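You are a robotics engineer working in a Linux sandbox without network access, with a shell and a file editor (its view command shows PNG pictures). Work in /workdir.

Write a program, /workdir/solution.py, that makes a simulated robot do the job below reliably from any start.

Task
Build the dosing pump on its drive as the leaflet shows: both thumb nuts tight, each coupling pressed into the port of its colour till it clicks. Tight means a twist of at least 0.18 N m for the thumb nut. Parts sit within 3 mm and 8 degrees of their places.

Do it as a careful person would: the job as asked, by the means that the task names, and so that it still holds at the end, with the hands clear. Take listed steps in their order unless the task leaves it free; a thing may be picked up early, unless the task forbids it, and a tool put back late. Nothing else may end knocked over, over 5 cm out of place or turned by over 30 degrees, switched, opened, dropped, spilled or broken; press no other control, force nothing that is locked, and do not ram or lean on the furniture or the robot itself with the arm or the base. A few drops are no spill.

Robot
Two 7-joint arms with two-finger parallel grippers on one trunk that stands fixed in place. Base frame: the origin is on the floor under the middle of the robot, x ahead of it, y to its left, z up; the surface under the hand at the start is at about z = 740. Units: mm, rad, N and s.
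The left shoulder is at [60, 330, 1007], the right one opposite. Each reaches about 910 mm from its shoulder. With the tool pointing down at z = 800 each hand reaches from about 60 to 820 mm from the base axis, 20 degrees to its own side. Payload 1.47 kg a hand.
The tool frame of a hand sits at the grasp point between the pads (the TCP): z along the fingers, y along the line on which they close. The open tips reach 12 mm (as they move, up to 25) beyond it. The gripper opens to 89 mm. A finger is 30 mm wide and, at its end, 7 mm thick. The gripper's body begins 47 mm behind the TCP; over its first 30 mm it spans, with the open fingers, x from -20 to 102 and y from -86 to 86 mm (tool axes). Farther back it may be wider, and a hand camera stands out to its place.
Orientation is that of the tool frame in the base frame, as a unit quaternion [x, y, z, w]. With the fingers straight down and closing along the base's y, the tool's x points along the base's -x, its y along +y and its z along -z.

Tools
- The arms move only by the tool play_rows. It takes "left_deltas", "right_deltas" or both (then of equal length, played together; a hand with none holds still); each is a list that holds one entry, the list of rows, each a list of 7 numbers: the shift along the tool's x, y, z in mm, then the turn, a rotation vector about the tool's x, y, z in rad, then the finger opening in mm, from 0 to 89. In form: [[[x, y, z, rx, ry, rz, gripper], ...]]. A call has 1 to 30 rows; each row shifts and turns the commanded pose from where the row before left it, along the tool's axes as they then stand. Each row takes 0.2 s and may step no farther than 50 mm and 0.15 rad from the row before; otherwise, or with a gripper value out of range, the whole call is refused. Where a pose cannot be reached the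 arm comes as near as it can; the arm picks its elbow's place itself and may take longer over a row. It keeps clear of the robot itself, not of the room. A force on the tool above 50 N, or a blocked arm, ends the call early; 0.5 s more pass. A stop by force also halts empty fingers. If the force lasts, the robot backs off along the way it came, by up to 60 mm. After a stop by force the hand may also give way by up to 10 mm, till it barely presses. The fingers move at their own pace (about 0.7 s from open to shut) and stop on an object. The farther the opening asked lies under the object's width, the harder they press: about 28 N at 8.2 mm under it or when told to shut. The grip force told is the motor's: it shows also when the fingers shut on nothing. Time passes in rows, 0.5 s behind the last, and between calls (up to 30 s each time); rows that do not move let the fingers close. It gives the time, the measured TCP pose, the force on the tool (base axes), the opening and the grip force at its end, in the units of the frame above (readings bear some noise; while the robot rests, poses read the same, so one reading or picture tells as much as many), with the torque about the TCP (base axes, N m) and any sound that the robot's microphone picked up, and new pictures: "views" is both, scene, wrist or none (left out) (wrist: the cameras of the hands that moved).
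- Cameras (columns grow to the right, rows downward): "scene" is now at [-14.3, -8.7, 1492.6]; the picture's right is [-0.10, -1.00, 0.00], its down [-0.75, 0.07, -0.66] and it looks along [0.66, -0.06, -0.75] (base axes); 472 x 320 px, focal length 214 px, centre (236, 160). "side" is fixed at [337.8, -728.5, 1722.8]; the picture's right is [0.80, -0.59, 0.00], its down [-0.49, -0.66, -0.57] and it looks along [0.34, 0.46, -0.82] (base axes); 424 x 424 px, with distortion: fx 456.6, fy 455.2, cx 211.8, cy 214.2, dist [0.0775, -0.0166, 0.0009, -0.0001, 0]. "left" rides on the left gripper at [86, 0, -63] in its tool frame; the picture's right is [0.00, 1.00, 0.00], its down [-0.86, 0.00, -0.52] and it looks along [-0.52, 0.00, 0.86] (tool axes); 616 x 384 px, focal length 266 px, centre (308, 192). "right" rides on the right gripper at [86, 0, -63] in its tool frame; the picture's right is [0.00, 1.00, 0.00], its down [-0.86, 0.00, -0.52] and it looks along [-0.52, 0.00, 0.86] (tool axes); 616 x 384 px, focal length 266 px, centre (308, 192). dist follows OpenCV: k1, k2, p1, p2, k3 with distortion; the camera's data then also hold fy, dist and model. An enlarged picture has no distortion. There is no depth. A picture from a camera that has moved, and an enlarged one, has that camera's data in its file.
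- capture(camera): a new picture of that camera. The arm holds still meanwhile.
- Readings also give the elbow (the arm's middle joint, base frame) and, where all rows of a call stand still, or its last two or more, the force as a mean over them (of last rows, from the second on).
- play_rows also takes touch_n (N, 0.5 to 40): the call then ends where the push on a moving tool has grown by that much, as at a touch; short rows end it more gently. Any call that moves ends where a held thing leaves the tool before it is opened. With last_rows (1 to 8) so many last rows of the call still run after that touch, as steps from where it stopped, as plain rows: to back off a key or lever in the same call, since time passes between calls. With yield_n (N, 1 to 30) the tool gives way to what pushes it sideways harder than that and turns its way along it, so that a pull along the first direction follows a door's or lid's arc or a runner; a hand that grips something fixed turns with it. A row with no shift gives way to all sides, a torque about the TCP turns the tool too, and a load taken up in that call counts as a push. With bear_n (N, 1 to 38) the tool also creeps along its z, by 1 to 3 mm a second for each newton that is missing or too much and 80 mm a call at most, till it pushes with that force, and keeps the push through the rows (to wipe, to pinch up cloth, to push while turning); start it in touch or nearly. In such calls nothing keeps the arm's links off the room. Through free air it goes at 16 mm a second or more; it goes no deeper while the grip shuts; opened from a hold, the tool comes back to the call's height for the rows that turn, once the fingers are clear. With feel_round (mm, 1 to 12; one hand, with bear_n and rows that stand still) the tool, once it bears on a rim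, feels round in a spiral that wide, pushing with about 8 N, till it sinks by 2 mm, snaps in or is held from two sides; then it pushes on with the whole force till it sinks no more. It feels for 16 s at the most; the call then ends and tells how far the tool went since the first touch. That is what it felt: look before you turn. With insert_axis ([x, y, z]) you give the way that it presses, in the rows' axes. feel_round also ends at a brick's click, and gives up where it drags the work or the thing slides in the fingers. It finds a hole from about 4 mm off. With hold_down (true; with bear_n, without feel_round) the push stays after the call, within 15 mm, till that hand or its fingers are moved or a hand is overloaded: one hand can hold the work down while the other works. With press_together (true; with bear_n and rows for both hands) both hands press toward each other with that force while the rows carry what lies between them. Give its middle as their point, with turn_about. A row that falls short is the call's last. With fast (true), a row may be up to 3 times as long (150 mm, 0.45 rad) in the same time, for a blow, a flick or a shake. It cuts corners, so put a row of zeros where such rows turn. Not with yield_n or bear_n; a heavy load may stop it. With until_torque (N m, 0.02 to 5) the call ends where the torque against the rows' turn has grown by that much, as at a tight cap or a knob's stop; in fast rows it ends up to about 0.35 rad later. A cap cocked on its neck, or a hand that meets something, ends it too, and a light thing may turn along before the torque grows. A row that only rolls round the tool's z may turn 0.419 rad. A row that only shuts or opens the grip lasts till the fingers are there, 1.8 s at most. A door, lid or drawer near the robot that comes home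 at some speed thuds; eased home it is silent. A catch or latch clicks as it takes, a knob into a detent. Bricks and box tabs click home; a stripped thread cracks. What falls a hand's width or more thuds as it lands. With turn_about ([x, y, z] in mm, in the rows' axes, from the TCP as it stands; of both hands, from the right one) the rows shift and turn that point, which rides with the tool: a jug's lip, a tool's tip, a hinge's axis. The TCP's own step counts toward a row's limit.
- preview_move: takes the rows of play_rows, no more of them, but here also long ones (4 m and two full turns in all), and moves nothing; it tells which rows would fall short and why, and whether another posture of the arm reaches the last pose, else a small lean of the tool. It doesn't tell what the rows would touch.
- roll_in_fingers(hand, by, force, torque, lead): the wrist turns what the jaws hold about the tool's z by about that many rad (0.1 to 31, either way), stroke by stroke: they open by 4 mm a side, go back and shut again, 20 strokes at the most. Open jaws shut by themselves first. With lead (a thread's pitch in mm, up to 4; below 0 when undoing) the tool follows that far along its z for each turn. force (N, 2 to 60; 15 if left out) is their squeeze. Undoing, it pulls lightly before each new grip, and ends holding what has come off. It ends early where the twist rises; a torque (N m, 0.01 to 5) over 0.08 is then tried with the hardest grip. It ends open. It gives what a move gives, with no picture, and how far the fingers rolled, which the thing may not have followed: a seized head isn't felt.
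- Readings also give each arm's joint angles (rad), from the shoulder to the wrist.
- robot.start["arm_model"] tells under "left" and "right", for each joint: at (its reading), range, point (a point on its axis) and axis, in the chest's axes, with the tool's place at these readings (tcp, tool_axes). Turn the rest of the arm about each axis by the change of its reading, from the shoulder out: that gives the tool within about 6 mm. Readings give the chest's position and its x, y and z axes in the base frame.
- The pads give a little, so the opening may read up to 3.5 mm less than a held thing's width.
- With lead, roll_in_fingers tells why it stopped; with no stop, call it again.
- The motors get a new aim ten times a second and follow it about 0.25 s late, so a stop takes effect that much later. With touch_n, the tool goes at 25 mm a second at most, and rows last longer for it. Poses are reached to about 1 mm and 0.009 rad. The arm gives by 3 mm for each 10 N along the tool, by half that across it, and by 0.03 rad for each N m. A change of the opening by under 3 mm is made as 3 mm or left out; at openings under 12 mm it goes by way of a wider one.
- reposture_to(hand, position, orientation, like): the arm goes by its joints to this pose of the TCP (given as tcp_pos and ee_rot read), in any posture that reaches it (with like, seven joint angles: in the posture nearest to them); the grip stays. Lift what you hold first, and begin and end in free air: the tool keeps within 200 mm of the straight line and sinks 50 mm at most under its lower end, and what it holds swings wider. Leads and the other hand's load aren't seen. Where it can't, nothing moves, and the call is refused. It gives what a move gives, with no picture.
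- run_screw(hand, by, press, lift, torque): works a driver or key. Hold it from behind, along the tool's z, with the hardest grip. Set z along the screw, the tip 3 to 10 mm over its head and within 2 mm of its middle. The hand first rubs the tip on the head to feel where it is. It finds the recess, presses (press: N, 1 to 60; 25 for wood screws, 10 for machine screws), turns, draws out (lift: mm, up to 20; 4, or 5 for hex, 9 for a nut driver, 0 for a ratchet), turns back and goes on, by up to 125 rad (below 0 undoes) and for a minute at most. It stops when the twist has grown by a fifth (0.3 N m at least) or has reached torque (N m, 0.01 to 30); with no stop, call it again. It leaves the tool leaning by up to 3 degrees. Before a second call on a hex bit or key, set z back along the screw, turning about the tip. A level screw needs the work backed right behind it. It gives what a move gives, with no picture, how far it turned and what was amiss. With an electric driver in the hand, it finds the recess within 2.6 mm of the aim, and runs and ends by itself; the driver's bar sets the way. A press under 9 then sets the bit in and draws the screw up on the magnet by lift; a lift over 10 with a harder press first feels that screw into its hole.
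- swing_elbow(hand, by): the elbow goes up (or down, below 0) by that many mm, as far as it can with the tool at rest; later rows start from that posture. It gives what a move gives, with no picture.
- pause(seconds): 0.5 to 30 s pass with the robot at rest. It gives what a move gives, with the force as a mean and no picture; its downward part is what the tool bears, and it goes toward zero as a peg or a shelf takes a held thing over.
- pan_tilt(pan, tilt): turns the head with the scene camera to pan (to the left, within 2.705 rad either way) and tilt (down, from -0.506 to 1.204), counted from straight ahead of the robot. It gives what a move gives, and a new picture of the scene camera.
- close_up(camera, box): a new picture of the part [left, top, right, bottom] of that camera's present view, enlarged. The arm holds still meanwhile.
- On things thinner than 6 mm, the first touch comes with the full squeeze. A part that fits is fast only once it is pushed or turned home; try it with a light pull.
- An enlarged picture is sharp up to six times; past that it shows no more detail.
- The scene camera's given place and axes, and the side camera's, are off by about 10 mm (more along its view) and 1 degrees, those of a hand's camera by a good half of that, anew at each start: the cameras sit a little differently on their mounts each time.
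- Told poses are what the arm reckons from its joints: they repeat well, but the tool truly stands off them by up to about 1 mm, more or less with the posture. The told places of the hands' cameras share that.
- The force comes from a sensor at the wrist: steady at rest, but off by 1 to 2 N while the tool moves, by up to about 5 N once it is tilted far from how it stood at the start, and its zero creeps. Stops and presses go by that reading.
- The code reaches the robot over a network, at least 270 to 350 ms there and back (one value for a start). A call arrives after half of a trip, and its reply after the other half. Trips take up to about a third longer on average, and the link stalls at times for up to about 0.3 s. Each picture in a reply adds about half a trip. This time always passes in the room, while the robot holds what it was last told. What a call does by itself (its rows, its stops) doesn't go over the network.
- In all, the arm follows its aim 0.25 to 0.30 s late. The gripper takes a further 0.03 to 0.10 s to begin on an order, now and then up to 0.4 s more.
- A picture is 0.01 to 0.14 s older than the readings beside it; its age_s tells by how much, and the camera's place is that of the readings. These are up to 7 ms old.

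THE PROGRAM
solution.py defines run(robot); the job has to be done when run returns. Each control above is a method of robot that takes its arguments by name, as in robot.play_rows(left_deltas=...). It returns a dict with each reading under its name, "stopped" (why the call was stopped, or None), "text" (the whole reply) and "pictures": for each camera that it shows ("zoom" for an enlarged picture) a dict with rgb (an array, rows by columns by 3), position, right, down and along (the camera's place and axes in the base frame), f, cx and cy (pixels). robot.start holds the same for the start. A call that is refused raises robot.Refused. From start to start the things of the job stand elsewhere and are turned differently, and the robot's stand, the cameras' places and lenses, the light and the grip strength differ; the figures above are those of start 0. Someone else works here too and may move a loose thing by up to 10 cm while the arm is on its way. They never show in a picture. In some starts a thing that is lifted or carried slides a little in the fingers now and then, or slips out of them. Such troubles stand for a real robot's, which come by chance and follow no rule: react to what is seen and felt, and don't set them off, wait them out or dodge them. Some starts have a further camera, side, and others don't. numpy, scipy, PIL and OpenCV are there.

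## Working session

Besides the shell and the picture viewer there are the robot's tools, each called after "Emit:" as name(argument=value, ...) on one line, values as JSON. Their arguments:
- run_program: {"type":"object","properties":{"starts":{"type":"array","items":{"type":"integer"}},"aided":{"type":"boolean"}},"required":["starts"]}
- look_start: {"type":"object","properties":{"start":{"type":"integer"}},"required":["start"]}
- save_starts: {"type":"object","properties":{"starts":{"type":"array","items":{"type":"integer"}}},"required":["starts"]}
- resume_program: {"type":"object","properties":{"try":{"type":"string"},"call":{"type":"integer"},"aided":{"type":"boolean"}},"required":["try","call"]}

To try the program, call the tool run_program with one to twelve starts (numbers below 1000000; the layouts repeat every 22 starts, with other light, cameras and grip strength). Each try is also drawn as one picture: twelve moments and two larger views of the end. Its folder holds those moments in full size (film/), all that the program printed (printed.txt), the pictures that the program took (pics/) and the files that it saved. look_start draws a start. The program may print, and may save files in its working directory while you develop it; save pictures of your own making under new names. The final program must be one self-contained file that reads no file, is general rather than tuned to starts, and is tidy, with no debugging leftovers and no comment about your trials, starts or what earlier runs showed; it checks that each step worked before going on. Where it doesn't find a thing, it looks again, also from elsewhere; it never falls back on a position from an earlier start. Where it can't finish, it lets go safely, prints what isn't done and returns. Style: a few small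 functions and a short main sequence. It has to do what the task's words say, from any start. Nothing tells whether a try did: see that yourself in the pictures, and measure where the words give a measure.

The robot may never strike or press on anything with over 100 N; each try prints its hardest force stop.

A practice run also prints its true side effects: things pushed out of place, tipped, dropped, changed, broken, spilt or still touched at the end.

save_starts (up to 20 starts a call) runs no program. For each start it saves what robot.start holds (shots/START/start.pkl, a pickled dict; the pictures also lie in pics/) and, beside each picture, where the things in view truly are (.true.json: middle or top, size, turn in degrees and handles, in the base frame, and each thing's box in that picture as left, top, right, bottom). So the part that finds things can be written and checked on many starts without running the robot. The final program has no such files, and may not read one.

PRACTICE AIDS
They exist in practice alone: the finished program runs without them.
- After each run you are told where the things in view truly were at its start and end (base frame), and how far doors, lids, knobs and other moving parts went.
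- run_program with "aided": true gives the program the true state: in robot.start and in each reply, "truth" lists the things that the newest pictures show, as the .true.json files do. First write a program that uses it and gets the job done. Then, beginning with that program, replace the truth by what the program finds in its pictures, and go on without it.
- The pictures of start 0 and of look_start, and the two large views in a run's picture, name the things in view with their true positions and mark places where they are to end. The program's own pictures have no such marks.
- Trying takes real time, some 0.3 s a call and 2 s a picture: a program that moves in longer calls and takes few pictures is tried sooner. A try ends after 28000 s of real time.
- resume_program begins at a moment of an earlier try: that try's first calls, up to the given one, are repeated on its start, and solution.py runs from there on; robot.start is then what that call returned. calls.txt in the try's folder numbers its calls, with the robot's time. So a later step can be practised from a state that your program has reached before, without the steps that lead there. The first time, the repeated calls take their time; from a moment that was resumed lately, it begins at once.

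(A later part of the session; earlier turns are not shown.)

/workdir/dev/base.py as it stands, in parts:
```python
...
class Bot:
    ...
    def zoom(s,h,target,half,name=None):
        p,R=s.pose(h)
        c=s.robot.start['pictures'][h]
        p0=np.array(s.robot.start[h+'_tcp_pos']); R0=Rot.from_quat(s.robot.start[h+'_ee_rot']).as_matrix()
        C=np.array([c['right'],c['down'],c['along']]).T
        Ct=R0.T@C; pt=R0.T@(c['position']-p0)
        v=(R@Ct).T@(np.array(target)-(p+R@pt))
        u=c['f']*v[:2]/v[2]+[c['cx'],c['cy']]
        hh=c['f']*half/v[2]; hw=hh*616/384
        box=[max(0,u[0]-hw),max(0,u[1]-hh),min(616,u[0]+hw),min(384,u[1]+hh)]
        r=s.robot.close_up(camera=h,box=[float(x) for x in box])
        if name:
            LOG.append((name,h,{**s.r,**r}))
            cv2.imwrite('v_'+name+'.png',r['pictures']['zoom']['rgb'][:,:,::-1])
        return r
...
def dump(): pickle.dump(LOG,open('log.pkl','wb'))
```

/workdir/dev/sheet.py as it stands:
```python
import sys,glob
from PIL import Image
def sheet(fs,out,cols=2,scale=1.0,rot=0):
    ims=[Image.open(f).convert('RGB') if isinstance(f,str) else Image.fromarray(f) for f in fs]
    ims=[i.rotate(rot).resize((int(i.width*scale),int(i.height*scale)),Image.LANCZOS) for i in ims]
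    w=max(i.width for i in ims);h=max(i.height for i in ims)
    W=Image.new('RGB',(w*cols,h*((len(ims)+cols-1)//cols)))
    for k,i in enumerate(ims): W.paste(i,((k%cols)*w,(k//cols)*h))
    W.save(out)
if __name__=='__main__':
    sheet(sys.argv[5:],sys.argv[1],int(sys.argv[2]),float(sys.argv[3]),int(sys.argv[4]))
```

View /tmp/a.png

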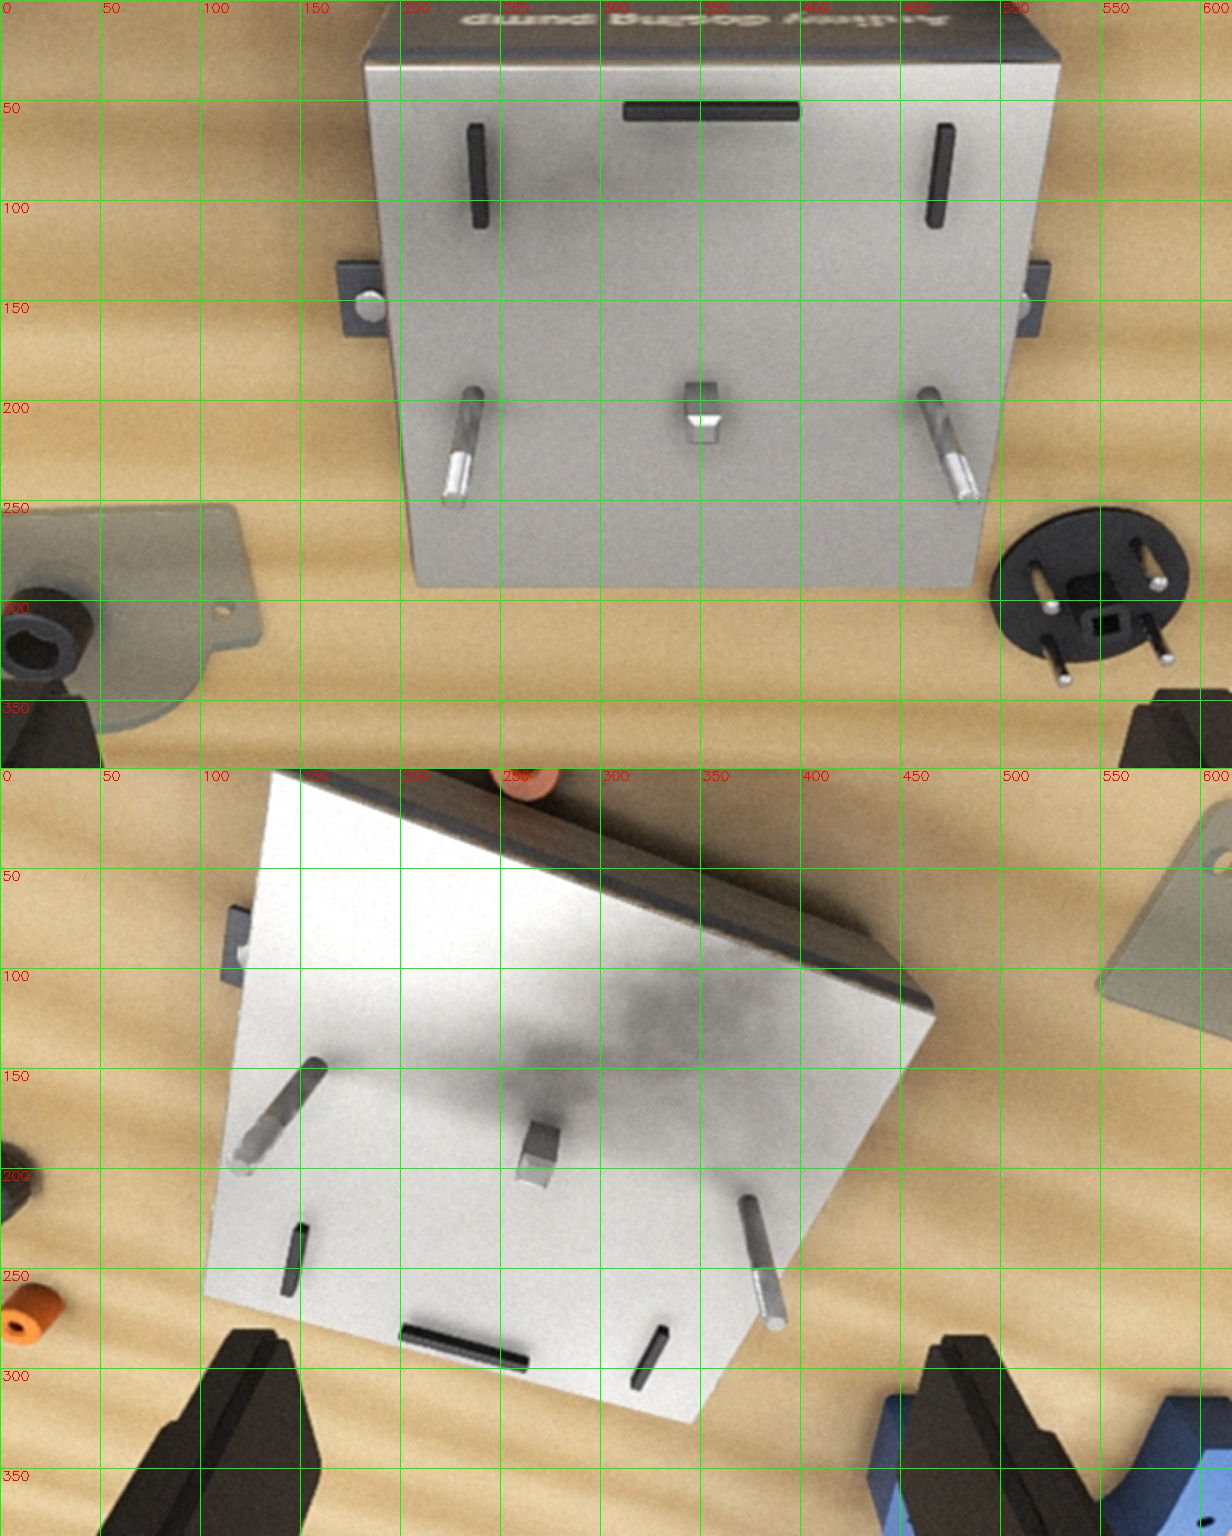

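```bash
cd /workdir; cat > dev/see.py <<'EOF'
import numpy as np, cv2
from scipy.spatial.transform import Rotation

def pose(xyz=(0,0,0), turn=(0,0,0)):
    T=np.eye(4); T[:3,:3]=Rotation.from_rotvec(turn).as_matrix(); T[:3,3]=xyz
    return T
inv=np.linalg.inv
def apply(T,P): return np.asarray(P)@T[:3,:3].T+T[:3,3]
def unit(v): return v/(np.linalg.norm(v,axis=-1,keepdims=True)+1e-12)

def arc(r,a0=0,a1=360,at=(0,0),n=None):
    n=n or max(4,int(abs(a1-a0)/7.5))
    a=np.radians(np.linspace(a0,a1,n+1))[:n+(abs(a1-a0)<360)]
    return np.c_[np.cos(a),np.sin(a)]*r+at
def rect(x0,x1,y0,y1,r=0):
    if not r: return np.array([[x1,y1],[x0,y1],[x0,y0],[x1,y0]],float)
    return np.vstack([arc(r,a,a+90,c,6) for a,c in ((0,(x1-r,y1-r)),(90,(x0+r,y1-r)),(180,(x0+r,y0+r)),(270,(x1-r,y0+r)))])
def level(xy,z): return np.c_[xy,np.full(len(xy),z)]
def prism(xy,z0,z1): return np.array([level(xy,z0),level(xy,z1)])
def lathe(profile,at=(0,0)): return np.array([level(arc(r,at=at),z) for r,z in profile])
def bore(r,z0,z1,at=(0,0)): return lathe([(r,z1),(r,z0)],at)
def tube(path,r,z):
    side=unit(np.gradient(path,axis=0))[:,::-1]*[-1,1]
    return np.array([np.c_[p+arc(r)[:,:1]*s,z+arc(r)[:,1]] for p,s in zip(path,side)])

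class Shape:
    CELL=0.5
    def __init__(self,solids,step=1.5,counts=None,voxels=True):
        A,B,N1,N2=[],[],[],[]
        for r in solids:
            nxt=np.roll(r,-1,1)
            n=unit(np.cross(nxt[1:]-r[:-1],r[1:]-nxt[:-1]))
            ends=[unit(np.cross(r[i]-r[i].mean(0),nxt[i]-r[i].mean(0)).sum(0))*np.ones_like(n[:1])*s for i,s in ((0,-1),(-1,1))]
            m=np.concatenate([ends[0],n,ends[1]])
            A+=[r,r[:-1]]; B+=[nxt,r[1:]]; N1+=[m[:-1],n]; N2+=[m[1:],np.roll(n,1,1)]
        sid=np.concatenate([np.full(a.shape[0]*a.shape[1],i//2) for i,a in enumerate(A)])
        A,B,N1,N2=(np.vstack([x.reshape(-1,3) for x in X]) for X in (A,B,N1,N2))
        L=np.linalg.norm(B-A,axis=1)
        self.counts=counts if counts is not None else np.maximum(1,np.round(L/step)).astype(int)
        k=np.repeat(np.arange(len(A)),self.counts)
        t=np.concatenate([(np.arange(c)+.5)/c for c in self.counts])
        self.P=A[k]+t[:,None]*(B-A)[k]; self.T=unit(B-A)[k]; self.N1=N1[k]; self.N2=N2[k]; self.L=(L/self.counts)[k]; self.sid=sid[k]
        self.crease=(self.N1*self.N2).sum(1)<0.9
        if voxels: self.fill(solids)
    def fill(self,solids):
        pts=np.vstack([r.reshape(-1,3) for r in solids]); self.lo=pts.min(0)-1
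        nx,ny,nz=((pts.max(0)+1-self.lo)/self.CELL).astype(int)+1
        vox=np.zeros((nz,ny,nx),np.uint8)
        draw=lambda k,xy,v: cv2.fillPoly(vox[k],[np.round((xy-self.lo[:2])/self.CELL*16).astype(np.int32)],v,shift=4)
        for r in solids:
            if np.ptp(r[0,:,2])>1e-6:
                for j in range(r.shape[1]):
                    o=(r.shape[1]//2-j)%r.shape[1]
                    draw(int(round((r[0,j,2]-self.lo[2])/self.CELL)),np.vstack([r[:,j,:2],r[::-1,o,:2]]),1)
                continue
            for a,b in zip(r[:-1],r[1:]):
                ka,kb=(a[0,2]-self.lo[2])/self.CELL,(b[0,2]-self.lo[2])/self.CELL
                for k in range(int(np.ceil(min(ka,kb)-1e-6)),int(max(ka,kb)+1e-6)+1):
                    if ka!=kb: draw(k,(a+(b-a)*(k-ka)/(kb-ka))[:,:2],int(kb>ka))
        from scipy.ndimage import binary_erosion
        self.vox=binary_erosion(vox)
    def inside(self,P):
        i=np.round((P-self.lo)/self.CELL).astype(int)
        i=np.clip(i,0,np.array(self.vox.shape[::-1])-1)
        return self.vox[i[...,2],i[...,1],i[...,0]]
    def edges(self,eye):
        v=unit(eye-self.P); a=(self.N1*v).sum(1)>0; b=(self.N2*v).sum(1)>0
        return np.flatnonzero(np.where(self.crease,a|b,a!=b))

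RAY=np.cumsum(np.linspace(0.4,2.5,70))+0.5
def hidden(P,eye,things):
    ray=P[:,None]+unit(eye-P)[:,None]*RAY[:,None]
    out=np.zeros(len(P),bool)
    for s,T in things: out|=s.inside(apply(inv(T),ray)).any(1)
    return out

class View:
    def __init__(self,pic):
        self.told=np.eye(4); self.told[:3,:3]=Rotation.from_matrix(np.c_[pic['right'],pic['down'],pic['along']]).as_matrix(); self.told[:3,3]=pic['position']
        self.T=self.told.copy()
        self.f=pic['f']; self.c=np.array([pic['cx'],pic['cy']])-0.5; self.rgb=pic['rgb']
        self.img=np.sqrt(self.rgb.astype(np.float32)+8)*16
        self.blur={}
    def pix(self,P):
        v=apply(inv(self.T),P); return v[...,:2]/v[...,2:]*self.f+self.c
    def ray(self,uv): return unit(np.append((np.array(uv)-self.c)/self.f,1))@self.T[:3,:3].T
    def on_plane(self,uv,z):
        d=self.ray(uv); return self.T[:3,3]+d*(z-self.T[2,3])/d[2]
    def smooth(self,s):
        if s not in self.blur: self.blur[s]=cv2.GaussianBlur(self.img,(0,0),s)
        return self.blur[s]
    def search(self,uv,n,reach):
        """offset along n to the best edge near uv, and its strength"""
        s=max(0.8,round(reach/6,1))
        t=np.linspace(-1,1,33)*(reach*1.5+1)
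        side=n[:,::-1]*[1,-1]
        xy=(uv[:,None]+t[:,None]*n[:,None])
        prof=sum(cv2.remap(self.smooth(s),(xy+k*1.5*side[:,None]).astype(np.float32),None,cv2.INTER_LINEAR,borderMode=cv2.BORDER_REPLICATE) for k in (-1,0,1))/3
        k=max(1,int(round(0.7/(t[1]-t[0]))))
        g=np.zeros(prof.shape[:2]); g[:,k:-k]=np.linalg.norm(prof[:,2*k:]-prof[:,:-2*k],axis=2)/(2*k*(t[1]-t[0]))*(s+0.8)
        peak=np.zeros_like(g,bool); peak[:,k+1:-k-1]=((g[:,1:-1]>=g[:,:-2])&(g[:,1:-1]>g[:,2:]))[:,k:-k]
        val=np.minimum(g,25+0.1*g)*np.exp(-0.5*(t/reach*1.5)**2)*peak
        i=np.clip(val.argmax(1),1,len(t)-2); j=np.arange(len(uv))
        a,b,c=g[j,i-1],g[j,i],g[j,i+1]
        off=t[i]+np.clip(0.5*(a-c)/np.minimum(a-2*b+c,-1e-6),-1,1)*(t[1]-t[0])
        return off,b*peak[j,i]
    def within(self,uv,m=3):
        return (uv>m).all(-1)&(uv<np.array(self.rgb.shape[1::-1])-m-1).all(-1)
def overlay(view,things,s=2,others=(),col=(0,255,0)):
    im=cv2.resize(view.rgb,None,fx=s,fy=s,interpolation=cv2.INTER_CUBIC)
    eye=view.T[:3,3]
    for sh,T in things:
        i=sh.edges(apply(inv(T),eye)); P=apply(T,sh.P[i]); P=P[~hidden(P,eye,list(things)+list(others))]
        for u in view.pix(P):
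            if view.within(u,0): 
                x,y=np.round((u+.5)*s-.5).astype(int); im[y:y+1+(s>1),x:x+1+(s>1)]=col
    return im
def triangulate(views,uvs):
    A=np.zeros((3,3));b=np.zeros(3)
    for v,u in zip(views,uvs):
        d=v.ray(u); M=np.eye(3)-np.outer(d,d); A+=M; b+=M@v.T[:3,3]
    return np.linalg.solve(A,b)
EOF
python3 - <<'EOF'
import pickle,sys,cv2,numpy as np
sys.path.insert(0,'dev')
from see import *
L=pickle.load(open('runs/008_start0/log.pkl','rb'))
V={n:View(r['pictures']['zoom']) for n,h,r in L}
a=[(182.5,33),(529.5,32),(208,293),(486,293),(236,197),(226.5,249),(464,197),(484,246),(351.5,216),(311.5,57),(399.5,57),(238,65),(240.5,113),(473,65),(467,113)]
b=[(346.5,327),(102,263),(467.5,124),(136,1),(374,217),(388,277),(157,149),(120.5,197),(266.5,203),(263,299),(200,284),(318,309),(332,283),(143,263),(150,230)]
P=np.array([triangulate([V['drive9'],V['drive4']],[p,q]) for p,q in zip(a,b)])
o=(P[4]+P[6])/2; print(o, np.degrees(np.arctan2(*(P[6]-P[4])[:2]*[-1,1])))
T=pose([o[0],o[1],740],[0,0,np.arctan2(*(P[6]-P[4])[:2]*[-1,1])])
print(np.round(apply(inv(T),P),1))
EOF
```

```text
[ 659.95676938 -160.39807235  800.12032979] -0.09911418683638228
[[-81.1 -74.1  58. ]
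 [-81.6  73.   57.4]
 [ 59.3 -72.4  61. ]
 [ 59.2  73.   61.3]
 [ -0.  -54.9  60.1]
 [ -0.2 -55.  102.9]
 [ -0.   54.9  60.1]
 [ -0.3  55.3 101. ]
 [  0.2   0.2  76.8]
 [-71.9 -18.8  62. ]
 [-72.2  18.1  62.9]
 [-68.4 -50.6  62.3]
 [-46.1 -50.4  63.1]
 [-68.5  50.1  62.3]
 [-45.6  50.3  61.9]]
```

```bash
cd /workdir; cat > dev/ba.py <<'EOF'
import pickle,sys,cv2,numpy as np
sys.path.insert(0,'dev')
from see import *
from sheet import sheet
np.set_printoptions(precision=2,suppress=True,linewidth=170)
def load(run):
    L=pickle.load(open(f'runs/{run}/log.pkl','rb')); V={}
    for n,h,r in L:
        v=View(r['pictures']['zoom']); v.hand=h; v.name=n; v.r=r; V[n]=v
    return V
def P6(x): return pose(x[:3],x[3:]/100)
def ba(views,make,dims,fixed,T0,eye,reaches,eye_sig=5,free=(0,1,5),vsig=(.4,.2),skip=None,verbose=True):
    names=[k for k in dims if k not in fixed]
    nv=len(views); nd=len(names)
    x=np.zeros(12+6+nd+6*nv)
    sig=np.r_[[eye_sig]*3,[eye_sig/4]*3,[eye_sig]*3,[eye_sig/4]*3,[50 if i in free else 1e-4 for i in range(6)],[2]*nd,([vsig[0]]*3+[vsig[1]]*3)*nv]
    def D(x): return {**dims,**{k:dims[k]+x[18+i] for i,k in enumerate(names)}}
    def cam(x,j):
        v=views[j]; h=0 if v.hand=='left' else 6
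        return v.told@P6(x[18+nd+6*j:24+nd+6*j])@eye[v.hand]@P6(x[h:h+6])
    def obj(x): return T0@P6(x[12:18])
    for reach in reaches:
        sh=Shape(make(**D(x)))
        dP=[]
        for i in range(nd):
            y=x.copy(); y[18+i]+=.01; dP.append((Shape(make(**D(y)),counts=sh.counts,voxels=False).P-sh.P)/.01)
        H=np.diag(1/sig**2); g=-x/sig**2; rms=[]
        for j,v in enumerate(views):
            v.T=cam(x,j); T=obj(x); e=v.T[:3,3]
            i=sh.edges(apply(inv(T),e))
            if skip is not None: i=i[~skip(sh,i)]
            P=apply(T,sh.P[i]); uv=v.pix(P)
            ok=v.within(uv)&~hidden(P,e,[(sh,T)]); i=i[ok]; P=P[ok]; uv=uv[ok]
            tv=v.pix(apply(T,sh.P[i]+sh.T[i]*.1))-uv; n=unit(tv)[:,::-1]*[1,-1]
            scale=v.f/np.median(apply(inv(v.T),P)[:,2])
            r=max(1.5,reach*scale)
            off,st=v.search(uv,n,r)
            w=np.minimum(st/20,1)**2*(st>4)/(1+(off/(r*.5))**2)**2*sh.L[i]/1.5/(0.25*r)**2
            J=np.zeros((len(i),len(x))); h=0 if v.hand=='left' else 6
            for k in list(range(h,h+6))+list(range(12,18))+list(range(18+nd+6*j,24+nd+6*j)):
                y=x.copy(); y[k]+=.01; v.T=cam(y,j); J[:,k]=((v.pix(apply(obj(y),sh.P[i]))-uv)*n).sum(1)/.01
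            v.T=cam(x,j)
            for k in range(nd): J[:,18+k]=((v.pix(apply(T,sh.P[i]+dP[k][i]*.01))-uv)*n).sum(1)/.01
            H+=J.T@(J*w[:,None]); g+=J.T@(w*off); rms.append(np.sqrt((w*off**2).sum()/w.sum())/scale)
        x=x+np.linalg.solve(H,g)
    sd=np.sqrt(np.diag(inv(H)))
    for j,v in enumerate(views): v.T=cam(x,j)
    E={'left':eye['left']@P6(x[:6]),'right':eye['right']@P6(x[6:12])}
    if verbose:
        print('rms',np.array(rms)); print('eye d',x[:12],'\n sd',sd[:12]); T=obj(x); print('pose',T[:3,3],np.degrees(Rotation.from_matrix(T[:3,:3]).as_rotvec()))
        print(', '.join(f'{k}={D(x)[k]:.2f}' for k in names))
        if verbose>1: print(x[18+nd:].reshape(-1,6))
    return D(x),obj(x),E,Shape(make(**D(x)))
EOF
cat > dev/m_drive.py <<'EOF'
from ba import *
def drive(H,x0,x1,w,sy,sh,sr,a,ah,ac,fx0,fx1,fw,rx0,rx1,ry0,ry1,rh):
    s=[prism(rect(x0,x1,-w,w),H-3,H)]
    for y in (-sy,sy): s.append(lathe([(sr,H),(sr,H+sh-1.5),(sr-1.2,H+sh)],(0,y)))
    s.append(np.array([level(rect(-q,q,-q,q),z) for q,z in ((a,H),(a,H+ah-ac),(a-ac,H+ah))]))
    s+=[prism(rect(fx0,fx1,-fw,fw),H,H+rh),prism(rect(rx0,rx1,ry0,ry1),H,H+rh),prism(rect(rx0,rx1,-ry1,-ry0),H,H+rh)]
    return s
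dims=dict(H=60,x0=-82,x1=60,w=74,sy=56,sh=43,sr=3,a=4,ah=17,ac=1.5,fx0=-75,fx1=-72,fw=19,rx0=-70,rx1=-46,ry0=50,ry1=53,rh=3)
if __name__=='__main__':
    V=load('008_start0')
    views=list(V.values())
    T0=pose([660,-160,740]); eye={'left':np.eye(4),'right':np.eye(4)}
    skip=lambda sh,i:(sh.sid[i]==0)&(sh.P[i,2]<sh.P[sh.sid==0,2].max()-.1)
    vs=[v for v in views if v.name.startswith('drive')]
    d,T,E,sh=ba(vs,drive,dims,list(dims)[1:],T0,eye,[10,10,8,8,6,6,4,4,3,3],skip=skip)
    d,T,E,sh=ba(vs,drive,d,[],T,E,[3,3,2,2,1.5,1,1,1,.7,.7],skip=skip)
    d,T,E,sh=ba(views,drive,d,[],T,E,[1.5,1,1,1,.7,.7,.5,.5,.5],skip=skip,verbose=2)
    print(E)
    pickle.dump((d,T,E),open('dev/drive0.pkl','wb'))
    sheet([overlay(V[n],[(sh,T)]) for n in ('drive0','drive4','drive13','shaft0')],'/tmp/a.png',2,.75)
EOF
time python3 dev/m_drive.py
```

```text
rms [0.41 0.43 0.42 0.38 0.48 0.54 0.49 0.33 0.42 0.5  0.34 0.44 0.73 0.65 0.79 0.77]
eye d [-6.78  1.88 16.01  1.31  0.89  0.36  1.93 -1.11  0.34  0.85 -1.06 -0.67] 
 sd [0.74 0.65 0.51 0.14 0.29 0.23 0.4  0.41 0.62 0.08 0.18 0.28]
pose [ 659.29 -161.12  740.  ] [ 0.   -0.    0.09]
H=53.81
rms [0.15 0.15 0.15 0.16 0.13 0.15 0.15 0.14 0.22 0.15 0.15 0.17 0.17 0.18 0.18 0.12]
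eye d [ 1.65 -2.55 -3.01 -1.67 -0.34 -0.01 -0.5   0.07 -7.51  0.03  0.29 -0.35] 
 sd [0.53 0.55 0.83 0.1  0.21 0.17 0.3  0.35 0.82 0.06 0.13 0.2 ]
pose [ 659.18 -160.01  740.  ] [-0.   -0.    0.39]
H=53.50, x0=-84.78, x1=62.80, w=76.80, sy=57.39, sh=46.62, sr=2.75, a=3.91, ah=17.90, ac=1.42, fx0=-76.98, fx1=-73.79, fw=19.36, rx0=-71.73, rx1=-48.09, ry0=51.10, ry1=54.24, rh=4.83
rms [0.14 0.14 0.13 0.16 0.14 0.13 0.15 0.15 0.14 0.15 0.15 0.17 0.05 0.06 0.07 0.07 0.07 0.07 0.17 0.12 0.12 0.11]
eye d [ 2.57 -0.53 -1.58 -0.04 -0.86  0.44  1.24 -0.74 -1.9  -0.15 -0.43  0.68] 
 sd [0.37 0.37 0.63 0.1  0.15 0.13 0.22 0.24 0.56 0.05 0.09 0.11]
pose [ 659.61 -159.84  740.  ] [-0.   -0.   -0.13]
H=52.61, x0=-85.81, x1=63.48, w=77.69, sy=57.99, sh=47.28, sr=2.86, a=4.00, ah=18.18, ac=1.52, fx0=-77.88, fx1=-74.45, fw=19.55, rx0=-72.57, rx1=-48.52, ry0=51.67, ry1=54.82, rh=4.96
[[ 0.13  0.49 -0.41 -0.05  0.22  0.1 ]
 [-0.66 -0.15  0.32  0.08  0.16  0.07]
 [ 0.33 -0.45  0.26 -0.12 -0.28 -0.06]
 [ 0.   -0.33 -0.17 -0.11 -0.16 -0.07]
 [ 0.24  0.13  0.07  0.13 -0.32  0.06]
 [ 0.15 -0.45  0.01  0.1  -0.14  0.02]
 [ 0.18 -0.68  0.4  -0.08 -0.24  0.06]
 [-0.93  0.21 -0.3  -0.    0.27  0.15]
 [-0.07  0.13 -0.07  0.16 -0.1   0.14]
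 [-0.3   0.59 -0.39  0.17  0.06  0.23]
 [-0.44  0.09 -0.41 -0.   -0.05  0.08]
 [ 0.18  0.1   0.1  -0.02 -0.26 -0.05]
 [-0.14  1.13 -0.85  0.48  0.21 -0.21]
 [ 0.26 -0.33 -0.36 -0.28  0.18 -0.11]
 [ 0.08 -0.28 -0.43 -0.19  0.09  0.01]
 [ 0.72 -0.54 -0.12 -0.28  0.02 -0.18]
 [ 0.08  0.35  1.32  0.14  0.1  -0.1 ]
 [ 0.18 -0.02  1.06 -0.13  0.25 -0.13]
 [-0.54 -0.47 -0.27 -0.21 -0.08  0.11]
 [-0.04  0.43  0.28  0.24  0.11  0.05]
 [ 0.54  0.67  0.69  0.2  -0.07 -0.11]
 [ 0.07 -0.64 -0.71 -0.24  0.02 -0.04]]
{'left': array([[ 1.  , -0.01, -0.  , -2.59],
       [ 0.01,  1.  ,  0.  , -1.15],
       [ 0.  , -0.  ,  1.  , 11.37],
       [ 0.  ,  0.  ,  0.  ,  1.  ]]), 'right': array([[ 1.  ,  0.  , -0.01,  2.77],
       [-0.  ,  1.  , -0.01, -1.7 ],
       [ 0.01,  0.01,  1.  , -9.08],
       [ 0.  ,  0.  ,  0.  ,  1.  ]])}
real	0m10.937s
user	0m19.158s
sys	0m0.585s
```

View /tmp/a.png

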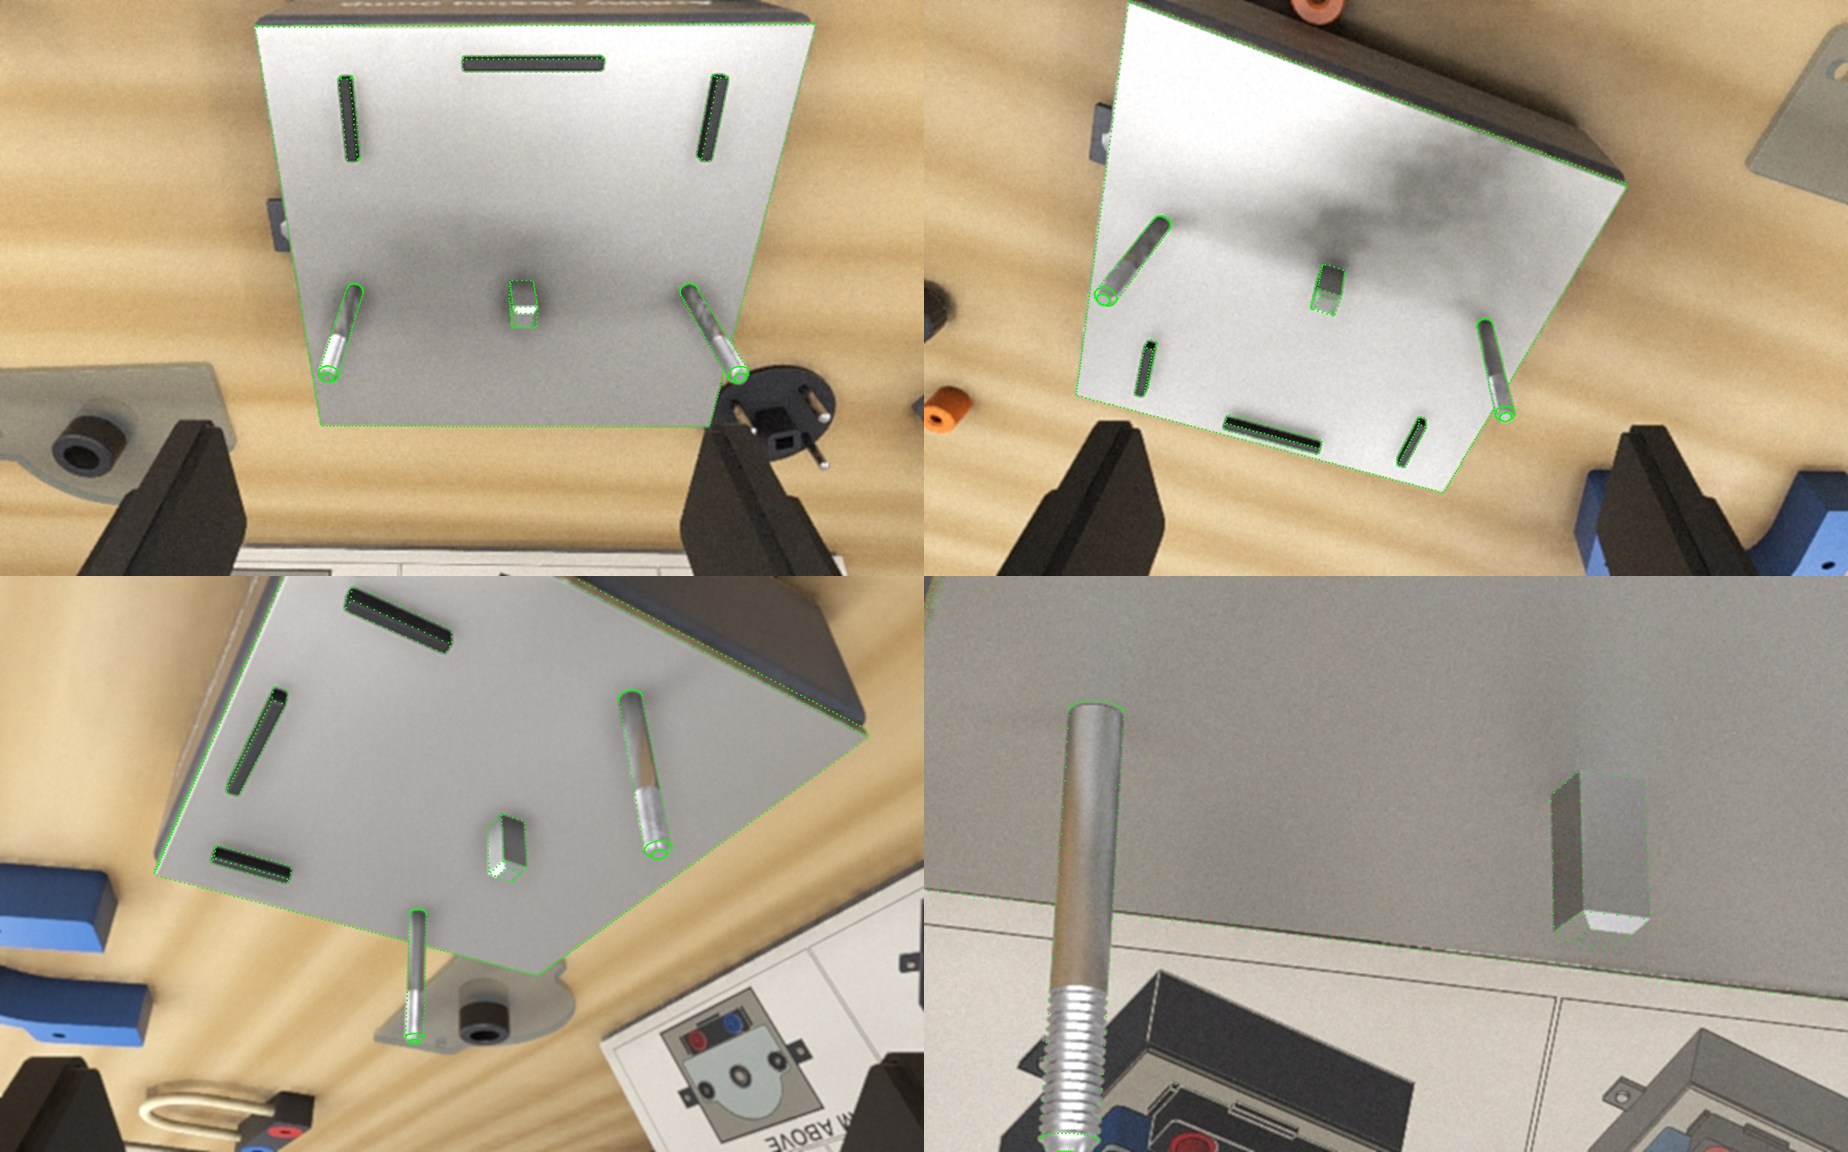

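```bash
cd /workdir; python3 - <<'EOF'
import re
s=open('dev/ba.py').read()
s=s.replace("x=np.zeros(12+6+nd+6*nv)","x=np.zeros(12+6+nd+6*nv+1)").replace("*3)*nv]","*3)*nv,fsig]").replace("verbose=True):","verbose=True,fsig=1e-4):")
s=s.replace("        v=views[j]; h=0","        v=views[j]; v.f=v.r['pictures']['zoom']['f']*(1+x[-1]/100); h=0")
s=s.replace("list(range(18+nd+6*j,24+nd+6*j)):","list(range(18+nd+6*j,24+nd+6*j))+[len(x)-1]:").replace("print(x[18+nd:].reshape(-1,6))","print(x[18+nd:-1].reshape(-1,6),'f%',x[-1],sd[-1])")
open('dev/ba.py','w').write(s)
EOF
cat > /tmp/t.py <<'EOF'
import sys; sys.path.insert(0,'dev')
from m_drive import *
V=load('008_start0'); views=list(V.values())
d,T,E=pickle.load(open('dev/drive0.pkl','rb'))
skip=lambda sh,i:(sh.sid[i]==0)&(sh.P[i,2]<sh.P[sh.sid==0,2].max()-.1)
d['sy']=58
d,T,E,sh=ba(views,drive,d,['sy'],T,E,[2,2,1.5,1,1,1,.7,.7,.5,.5,.5,.5,.5],skip=skip,verbose=2,fsig=3,eye_sig=20)
for h in E: print(E[h][:3,3],np.degrees(Rotation.from_matrix(E[h][:3,:3]).as_rotvec()))
for v in views: print(v.name,v.r['pictures']['zoom']['age_s'],np.array(v.r[v.hand+'_joint angles']), apply(inv(pose(v.r[v.hand+'_tcp_pos'],Rotation.from_quat(v.r[v.hand+'_ee_rot']).as_rotvec())),v.told[:3,3]))
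EOF
python3 /tmp/t.py
```

```text
rms [0.14 0.14 0.13 0.16 0.14 0.13 0.15 0.14 0.14 0.14 0.15 0.17 0.05 0.06 0.07 0.06 0.07 0.07 0.12 0.12 0.12 0.12]
eye d [ 0.23  0.34 -0.21  0.12 -0.07 -0.02  0.1  -0.02 -0.33  0.   -0.05  0.05] 
 sd [0.38 0.37 0.34 0.1  0.15 0.13 0.22 0.24 0.33 0.05 0.1  0.12]
pose [ 659.61 -159.83  740.  ] [-0.   -0.   -0.17]
H=52.57, x0=-85.88, x1=63.50, w=77.71, sh=47.36, sr=2.86, a=4.00, ah=18.22, ac=1.54, fx0=-77.94, fx1=-74.50, fw=19.54, rx0=-72.62, rx1=-48.53, ry0=51.69, ry1=54.83, rh=4.96
[[ 0.12  0.39 -0.36 -0.09  0.22  0.1 ]
 [-0.65 -0.18  0.32  0.08  0.15  0.08]
 [ 0.27 -0.42  0.29 -0.1  -0.26 -0.04]
 [ 0.05 -0.37 -0.18 -0.12 -0.2  -0.06]
 [ 0.23  0.08  0.14  0.08 -0.32  0.07]
 [ 0.18 -0.53  0.    0.07 -0.15 -0.01]
 [ 0.15 -0.73  0.38 -0.09 -0.22  0.04]
 [-0.94  0.17 -0.32 -0.01  0.28  0.16]
 [-0.11  0.09  0.02  0.15 -0.08  0.14]
 [-0.28  0.44 -0.53  0.13  0.06  0.24]
 [-0.4   0.2  -0.44  0.03 -0.07  0.09]
 [ 0.12  0.18  0.09  0.01 -0.22 -0.03]
 [-0.11  1.23 -0.83  0.51  0.2  -0.22]
 [ 0.3  -0.29 -0.34 -0.27  0.17 -0.11]
 [ 0.11 -0.2  -0.4  -0.16  0.07 -0.02]
 [ 0.71 -0.5  -0.1  -0.28  0.03 -0.18]
 [ 0.08  0.42  1.19  0.16  0.09 -0.12]
 [ 0.18  0.03  1.1  -0.1   0.25 -0.13]
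 [-0.1   0.65  0.26  0.12 -0.17 -0.1 ]
 [-0.19  0.12  0.12  0.15  0.13  0.12]
 [ 0.38  0.29  0.48  0.09 -0.03 -0.03]
 [-0.1  -1.07 -0.86 -0.36  0.06  0.02]] f% 0.12165132305734366 0.050944889809158365
[-2.36 -0.81 11.16] [-0.16 -0.22  0.44]
[ 2.87 -1.72 -9.4 ] [ 0.42 -0.72 -0.17]
drive0 0.019 [ 0.53  0.53 -0.36  1.54  0.2   1.11 -3.01] [ 87.68  -1.62 -63.88]
drive1 0.025 [-0.59  1.47  1.84  1.44 -1.5   1.85 -3.06] [ 87.47  -0.9  -64.01]
drive2 0.02 [-0.54  1.44  1.8   1.4  -1.47  1.82 -1.38] [ 87.58  -0.76 -63.84]
drive3 0.026 [-0.5   1.41  1.77  1.32 -1.47  1.8  -0.54] [ 87.96  -1.58 -63.82]
drive4 0.032 [-0.48  1.41  1.76  1.26 -1.47  1.79  0.46] [ 87.59  -0.78 -64.26]
drive5 0.041 [-0.92  1.45  1.84  2.05 -1.64  1.61 -2.  ] [ 87.39  -0.21 -63.62]
drive6 0.046 [-1.05  1.56  1.86  2.04 -1.58  1.53 -2.67] [ 87.84  -0.32 -63.62]
drive7 0.031 [ 0.02  1.29  1.58  0.37 -1.35  2.1  -2.75] [ 87.54  -1.31 -63.9 ]
drive8 0.022 [-0.56  1.41  1.68  1.38 -1.44  1.72 -2.3 ] [ 87.78  -1.58 -63.57]
drive9 0.037 [-0.69  1.25  1.94  1.56 -1.23  1.92 -2.15] [ 87.67  -0.64 -63.88]
drive10 0.026 [-0.63  1.31  1.73  1.37 -1.21  1.63 -0.76] [ 87.31  -0.53 -63.77]
drive11 0.02 [-0.58  1.09  1.4   1.38 -1.07  1.51  2.14] [ 87.85  -0.82 -63.39]
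shaft0 0.032 [ 0.87  0.13 -0.52  2.35  1.54  0.04  1.64] [ 87.6   -0.79 -63.56]
shaft1 0.029 [ 1.18  0.54 -1.08  1.78  0.53  0.98  3.06] [ 87.41  -0.86 -63.37]
studL0 0.036 [ 1.15  0.14 -0.68  2.36  1.19 -0.01  2.11] [ 87.21  -0.77 -63.32]
studL1 0.036 [ 1.32  0.73 -1.26  1.65  0.73  1.15  3.06] [ 87.84  -1.04 -63.83]
studR0 0.035 [ 1.36  0.06 -1.17  2.41  1.36  0.15  1.7 ] [ 87.65  -0.61 -64.12]
studR1 0.045 [ 1.2   0.56 -1.24  1.81  0.61  1.04  2.91] [ 87.62  -1.22 -64.01]
drive12 0.038 [ 1.09  0.61 -0.45  1.47  0.25  0.8  -3.06] [ 86.85   1.73 -63.77]
drive13 0.017 [-0.24  0.98  1.25  1.53 -0.98  0.92 -3.06] [ 86.63   1.45 -63.6 ]
drive14 0.039 [-0.02  0.85  1.16  1.35 -0.88  1.2  -2.7 ] [ 86.9    0.03 -63.47]
drive15 0.022 [ 0.17  0.71  0.96  1.6  -1.17  0.98 -1.77] [ 86.78   0.96 -63.6 ]
```

```bash
cd /workdir; cat > dev/m_parts.py <<'EOF'
from ba import *
def flange(R,x0,x1,w,c):
    a=np.degrees(np.arccos(x1/R))
    return np.vstack([arc(c,180,270,(x0+c,-w+c),6),arc(c,270,360,(x1-c,-w+c),6),arc(R,-a,a,n=30),arc(c,0,90,(x1-c,w-c),6),arc(c,90,180,(x0+c,w-c),6)])
def housing(R,r,x0,x1,w,c,h,hy,hr):
    o=np.vstack([flange(R,x0,x1,w,c),[[x0,r]],arc(r,90,-90,n=36),[[x0,-r]]])
    return [prism(o,0,h),bore(hr,0,h,(0,hy)),bore(hr,0,h,(0,-hy))]
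def cover(R,x0,x1,w,c,h,hy,hr,br,bh,bi):
    return [prism(flange(R,x0,x1,w,c),0,h),bore(hr,0,h,(0,hy)),bore(hr,0,h,(0,-hy)),lathe([(br,h),(br,bh)]),bore(bi,0,bh)]
def cassette(x0,x1,w,c,h,R,r,tz,px,py,pr,ph):
    path=np.vstack([[[x1,-R]],arc(R,-90,90,n=24),[[x1,R]]])
    s=[prism(rect(x0,x1,-w,w,c),0,h),tube(path,r,tz)]
    for y in (-py,py): s+=[prism(arc(pr,at=(px,y)),h-.5,h),bore(ph,5,h,(px,y))]
    return s
def rotor(R,h,pR,pr,ph,pc,a,ah,b):
    s=[lathe([(R,0),(R,h)]),prism(rect(-a,a,-a,a,2),h,ah),prism(rect(-b,b,-b,b),ah,0)]
    return s+[lathe([(pr,h),(pr,ph-pc),(pr-pc,ph)],p) for p in arc(pR,45,405,n=4)]
def roller(R,h,c,r,r2,d):
    return [lathe([(R,0),(R,h-c),(R-c,h),(r2,h),(r,h-d),(r,0)])]
def plate(a,c,h,pR,pr,kr,kh,kc):
    return [prism(rect(-a,a,-a,a,c),0,h),lathe([(kr,h),(kr,kh-kc),(kr-kc,kh)])]+[bore(pr,0,h,p) for p in arc(pR,45,405,n=4)]
def nut(r0,z0,R,h,c,r):
    return [lathe([(r0,0),(r0,z0),(R,z0+.3),(R,h-c),(R-c,h),(r,h),(r,0)])]
def coupling(pr,pl,pc,R,bl,c,nr,nl,br,br2,bm,L):
    return [lathe([(pr-pc,-pl),(pr,pc-pl),(pr,0),(R-c,0),(R,c),(R,bl-c),(R-c,bl),(nr,bl),(nr,nl),(br,nl),(br2,bm),(br,bm),(br2,L)])]
def holder(a,b,c,h,hy,hr):
    return [prism(rect(-b,b,-a,a,c),0,h),bore(hr,5,h,(0,hy)),bore(hr,5,h,(0,-hy))]
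def at(x,y,yaw,off=0):
    return pose([x,y,740],[0,0,np.radians(yaw)])@pose([off,0,0])
jobs=dict(
housing=(housing,dict(R=53,r=42,x0=-43,x1=12,w=70,c=4,h=27,hy=58,hr=3.5),at(541,-414,200,-5)),
cover=(cover,dict(R=53,x0=-43,x1=12,w=70,c=4,h=4,hy=58,hr=3.5,br=14,bh=20,bi=8),at(785,-371,2,-5)),
cassette=(cassette,dict(x0=-73,x1=-47,w=50,c=3,h=24,R=38,r=4,tz=13,px=-60,py=30,pr=12,ph=4.5),at(692,-618,178,15)),
rotor=(rotor,dict(R=32,h=4,pR=22,pr=2.5,ph=26,pc=1.2,a=7.5,ah=20,b=4.3),at(767,-26,16-45)),
nut=(nut,dict(r0=9,z0=4,R=12.7,h=17,c=1,r=3.3),at(556,-85,0)),
roller=(roller,dict(R=9,h=16,c=.7,r=2.9,r2=4,d=1.2),at(684,204,0)),
plate=(plate,dict(a=21.5,c=6,h=3,pR=22,pr=2.9,kr=7,kh=20,kc=1.5),at(647,151,3)),
coupling=(coupling,dict(pr=4,pl=13,pc=1,R=8.5,bl=18,c=.7,nr=3.2,nl=22,br=4.5,br2=3,bm=28,L=34),pose([564,249,748.5],[0,0,np.radians(-39)])@pose(turn=[0,np.pi/2,0])@pose([0,0,-10.5])),
holder=(holder,dict(a=50,b=20,c=3,h=22,hy=28,hr=4.5),at(769,97,-30)))
if __name__=='__main__':
    V=load('005_start0'); _,Td,E=pickle.load(open('dev/drive0.pkl','rb'))
    out=[]
    for name in sys.argv[1:]:
        f,d,T=jobs[name]; vs=[v for n,v in V.items() if n.startswith(name)]
        print('=====',name)
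        free=(1,2,3) if name=='coupling' else (0,1,5)
        skip=(lambda sh,i:(sh.P[i,2]<.1)) if name!='coupling' else None
        d,T,_,sh=ba(vs,f,d,list(d),T,E,[5,4,3,3,2],eye_sig=1e-3,free=free,verbose=0,skip=skip)
        d,T,_,sh=ba(vs,f,d,[],T,E,[3,2,2,1.5,1,1,.7,.7,.5,.5,.4,.4],eye_sig=1e-3,free=free,vsig=(.6,.2),skip=skip)
        out+=[overlay(v,[(sh,T)]) for v in (vs[0],vs[2])]
    sheet(out,'/tmp/a.png',3,.55)
EOF
python3 dev/m_parts.py housing cover cassette rotor nut roller plate coupling holder | grep -v "eye d\|sd \["
```

```text
===== housing
rms [0.09 0.08 0.08 0.08]
pose [ 545.27 -412.66  740.  ] [  -0.    0. -160.]
R=53.26, r=42.36, x0=-42.54, x1=14.29, w=69.55, c=4.20, h=25.80, hy=57.76, hr=3.32
===== cover
rms [0.08 0.11 0.11]
pose [ 778.43 -371.18  740.  ] [ 0.   -0.    2.45]
R=53.01, x0=-44.22, x1=15.04, w=69.48, c=6.59, h=4.33, hy=57.71, hr=3.33, br=14.76, bh=18.41, bi=8.98
===== cassette
rms [0.08 0.1  0.11 0.09]
pose [ 675.82 -616.51  740.  ] [ -0.    -0.   177.75]
x0=-72.04, x1=-47.23, w=49.45, c=-0.08, h=23.66, R=36.98, r=4.00, tz=11.62, px=-58.77, py=29.84, pr=12.53, ph=3.94
===== rotor
rms [0.13 0.13 0.07]
pose [760.94 -27.67 740.  ] [  0.    -0.   -25.53]
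R=31.70, h=3.64, pR=21.35, pr=2.67, ph=29.12, pc=-0.05, a=6.06, ah=21.15, b=3.56
===== nut
rms [0.11 0.1  0.1  0.1 ]
pose [554.43 -84.74 740.  ] [-0.   -0.   25.12]
r0=9.00, z0=3.86, R=12.78, h=14.57, c=0.11, r=3.38
===== roller
rms [0.05 0.05 0.08 0.05]
pose [682.71 204.09 740.  ] [-0.   -0.   -1.87]
R=9.04, h=13.47, c=-0.01, r=2.57, r2=2.95, d=2.50
===== plate
rms [0.05 0.05 0.05 0.07]
pose [645.35 150.57 740.  ] [-0.   -0.    3.15]
a=23.33, c=6.86, h=2.20, pR=23.02, pr=3.17, kr=8.00, kh=18.44, kc=1.99
===== coupling
rms [0.08 0.08 0.09 0.1 ]
pose [554.49 255.74 748.5 ] [ 30.43  86.22 -30.43]
pr=4.01, pl=13.71, pc=1.05, R=8.25, bl=17.61, c=0.15, nr=4.48, nl=22.04, br=4.45, br2=3.31, bm=27.08, L=32.80
===== holder
rms [0.05 0.05 0.06]
pose [768.33  96.21 740.  ] [ -0.    -0.   -29.69]
a=50.22, b=20.20, c=3.17, h=19.00, hy=28.14, hr=4.78
```

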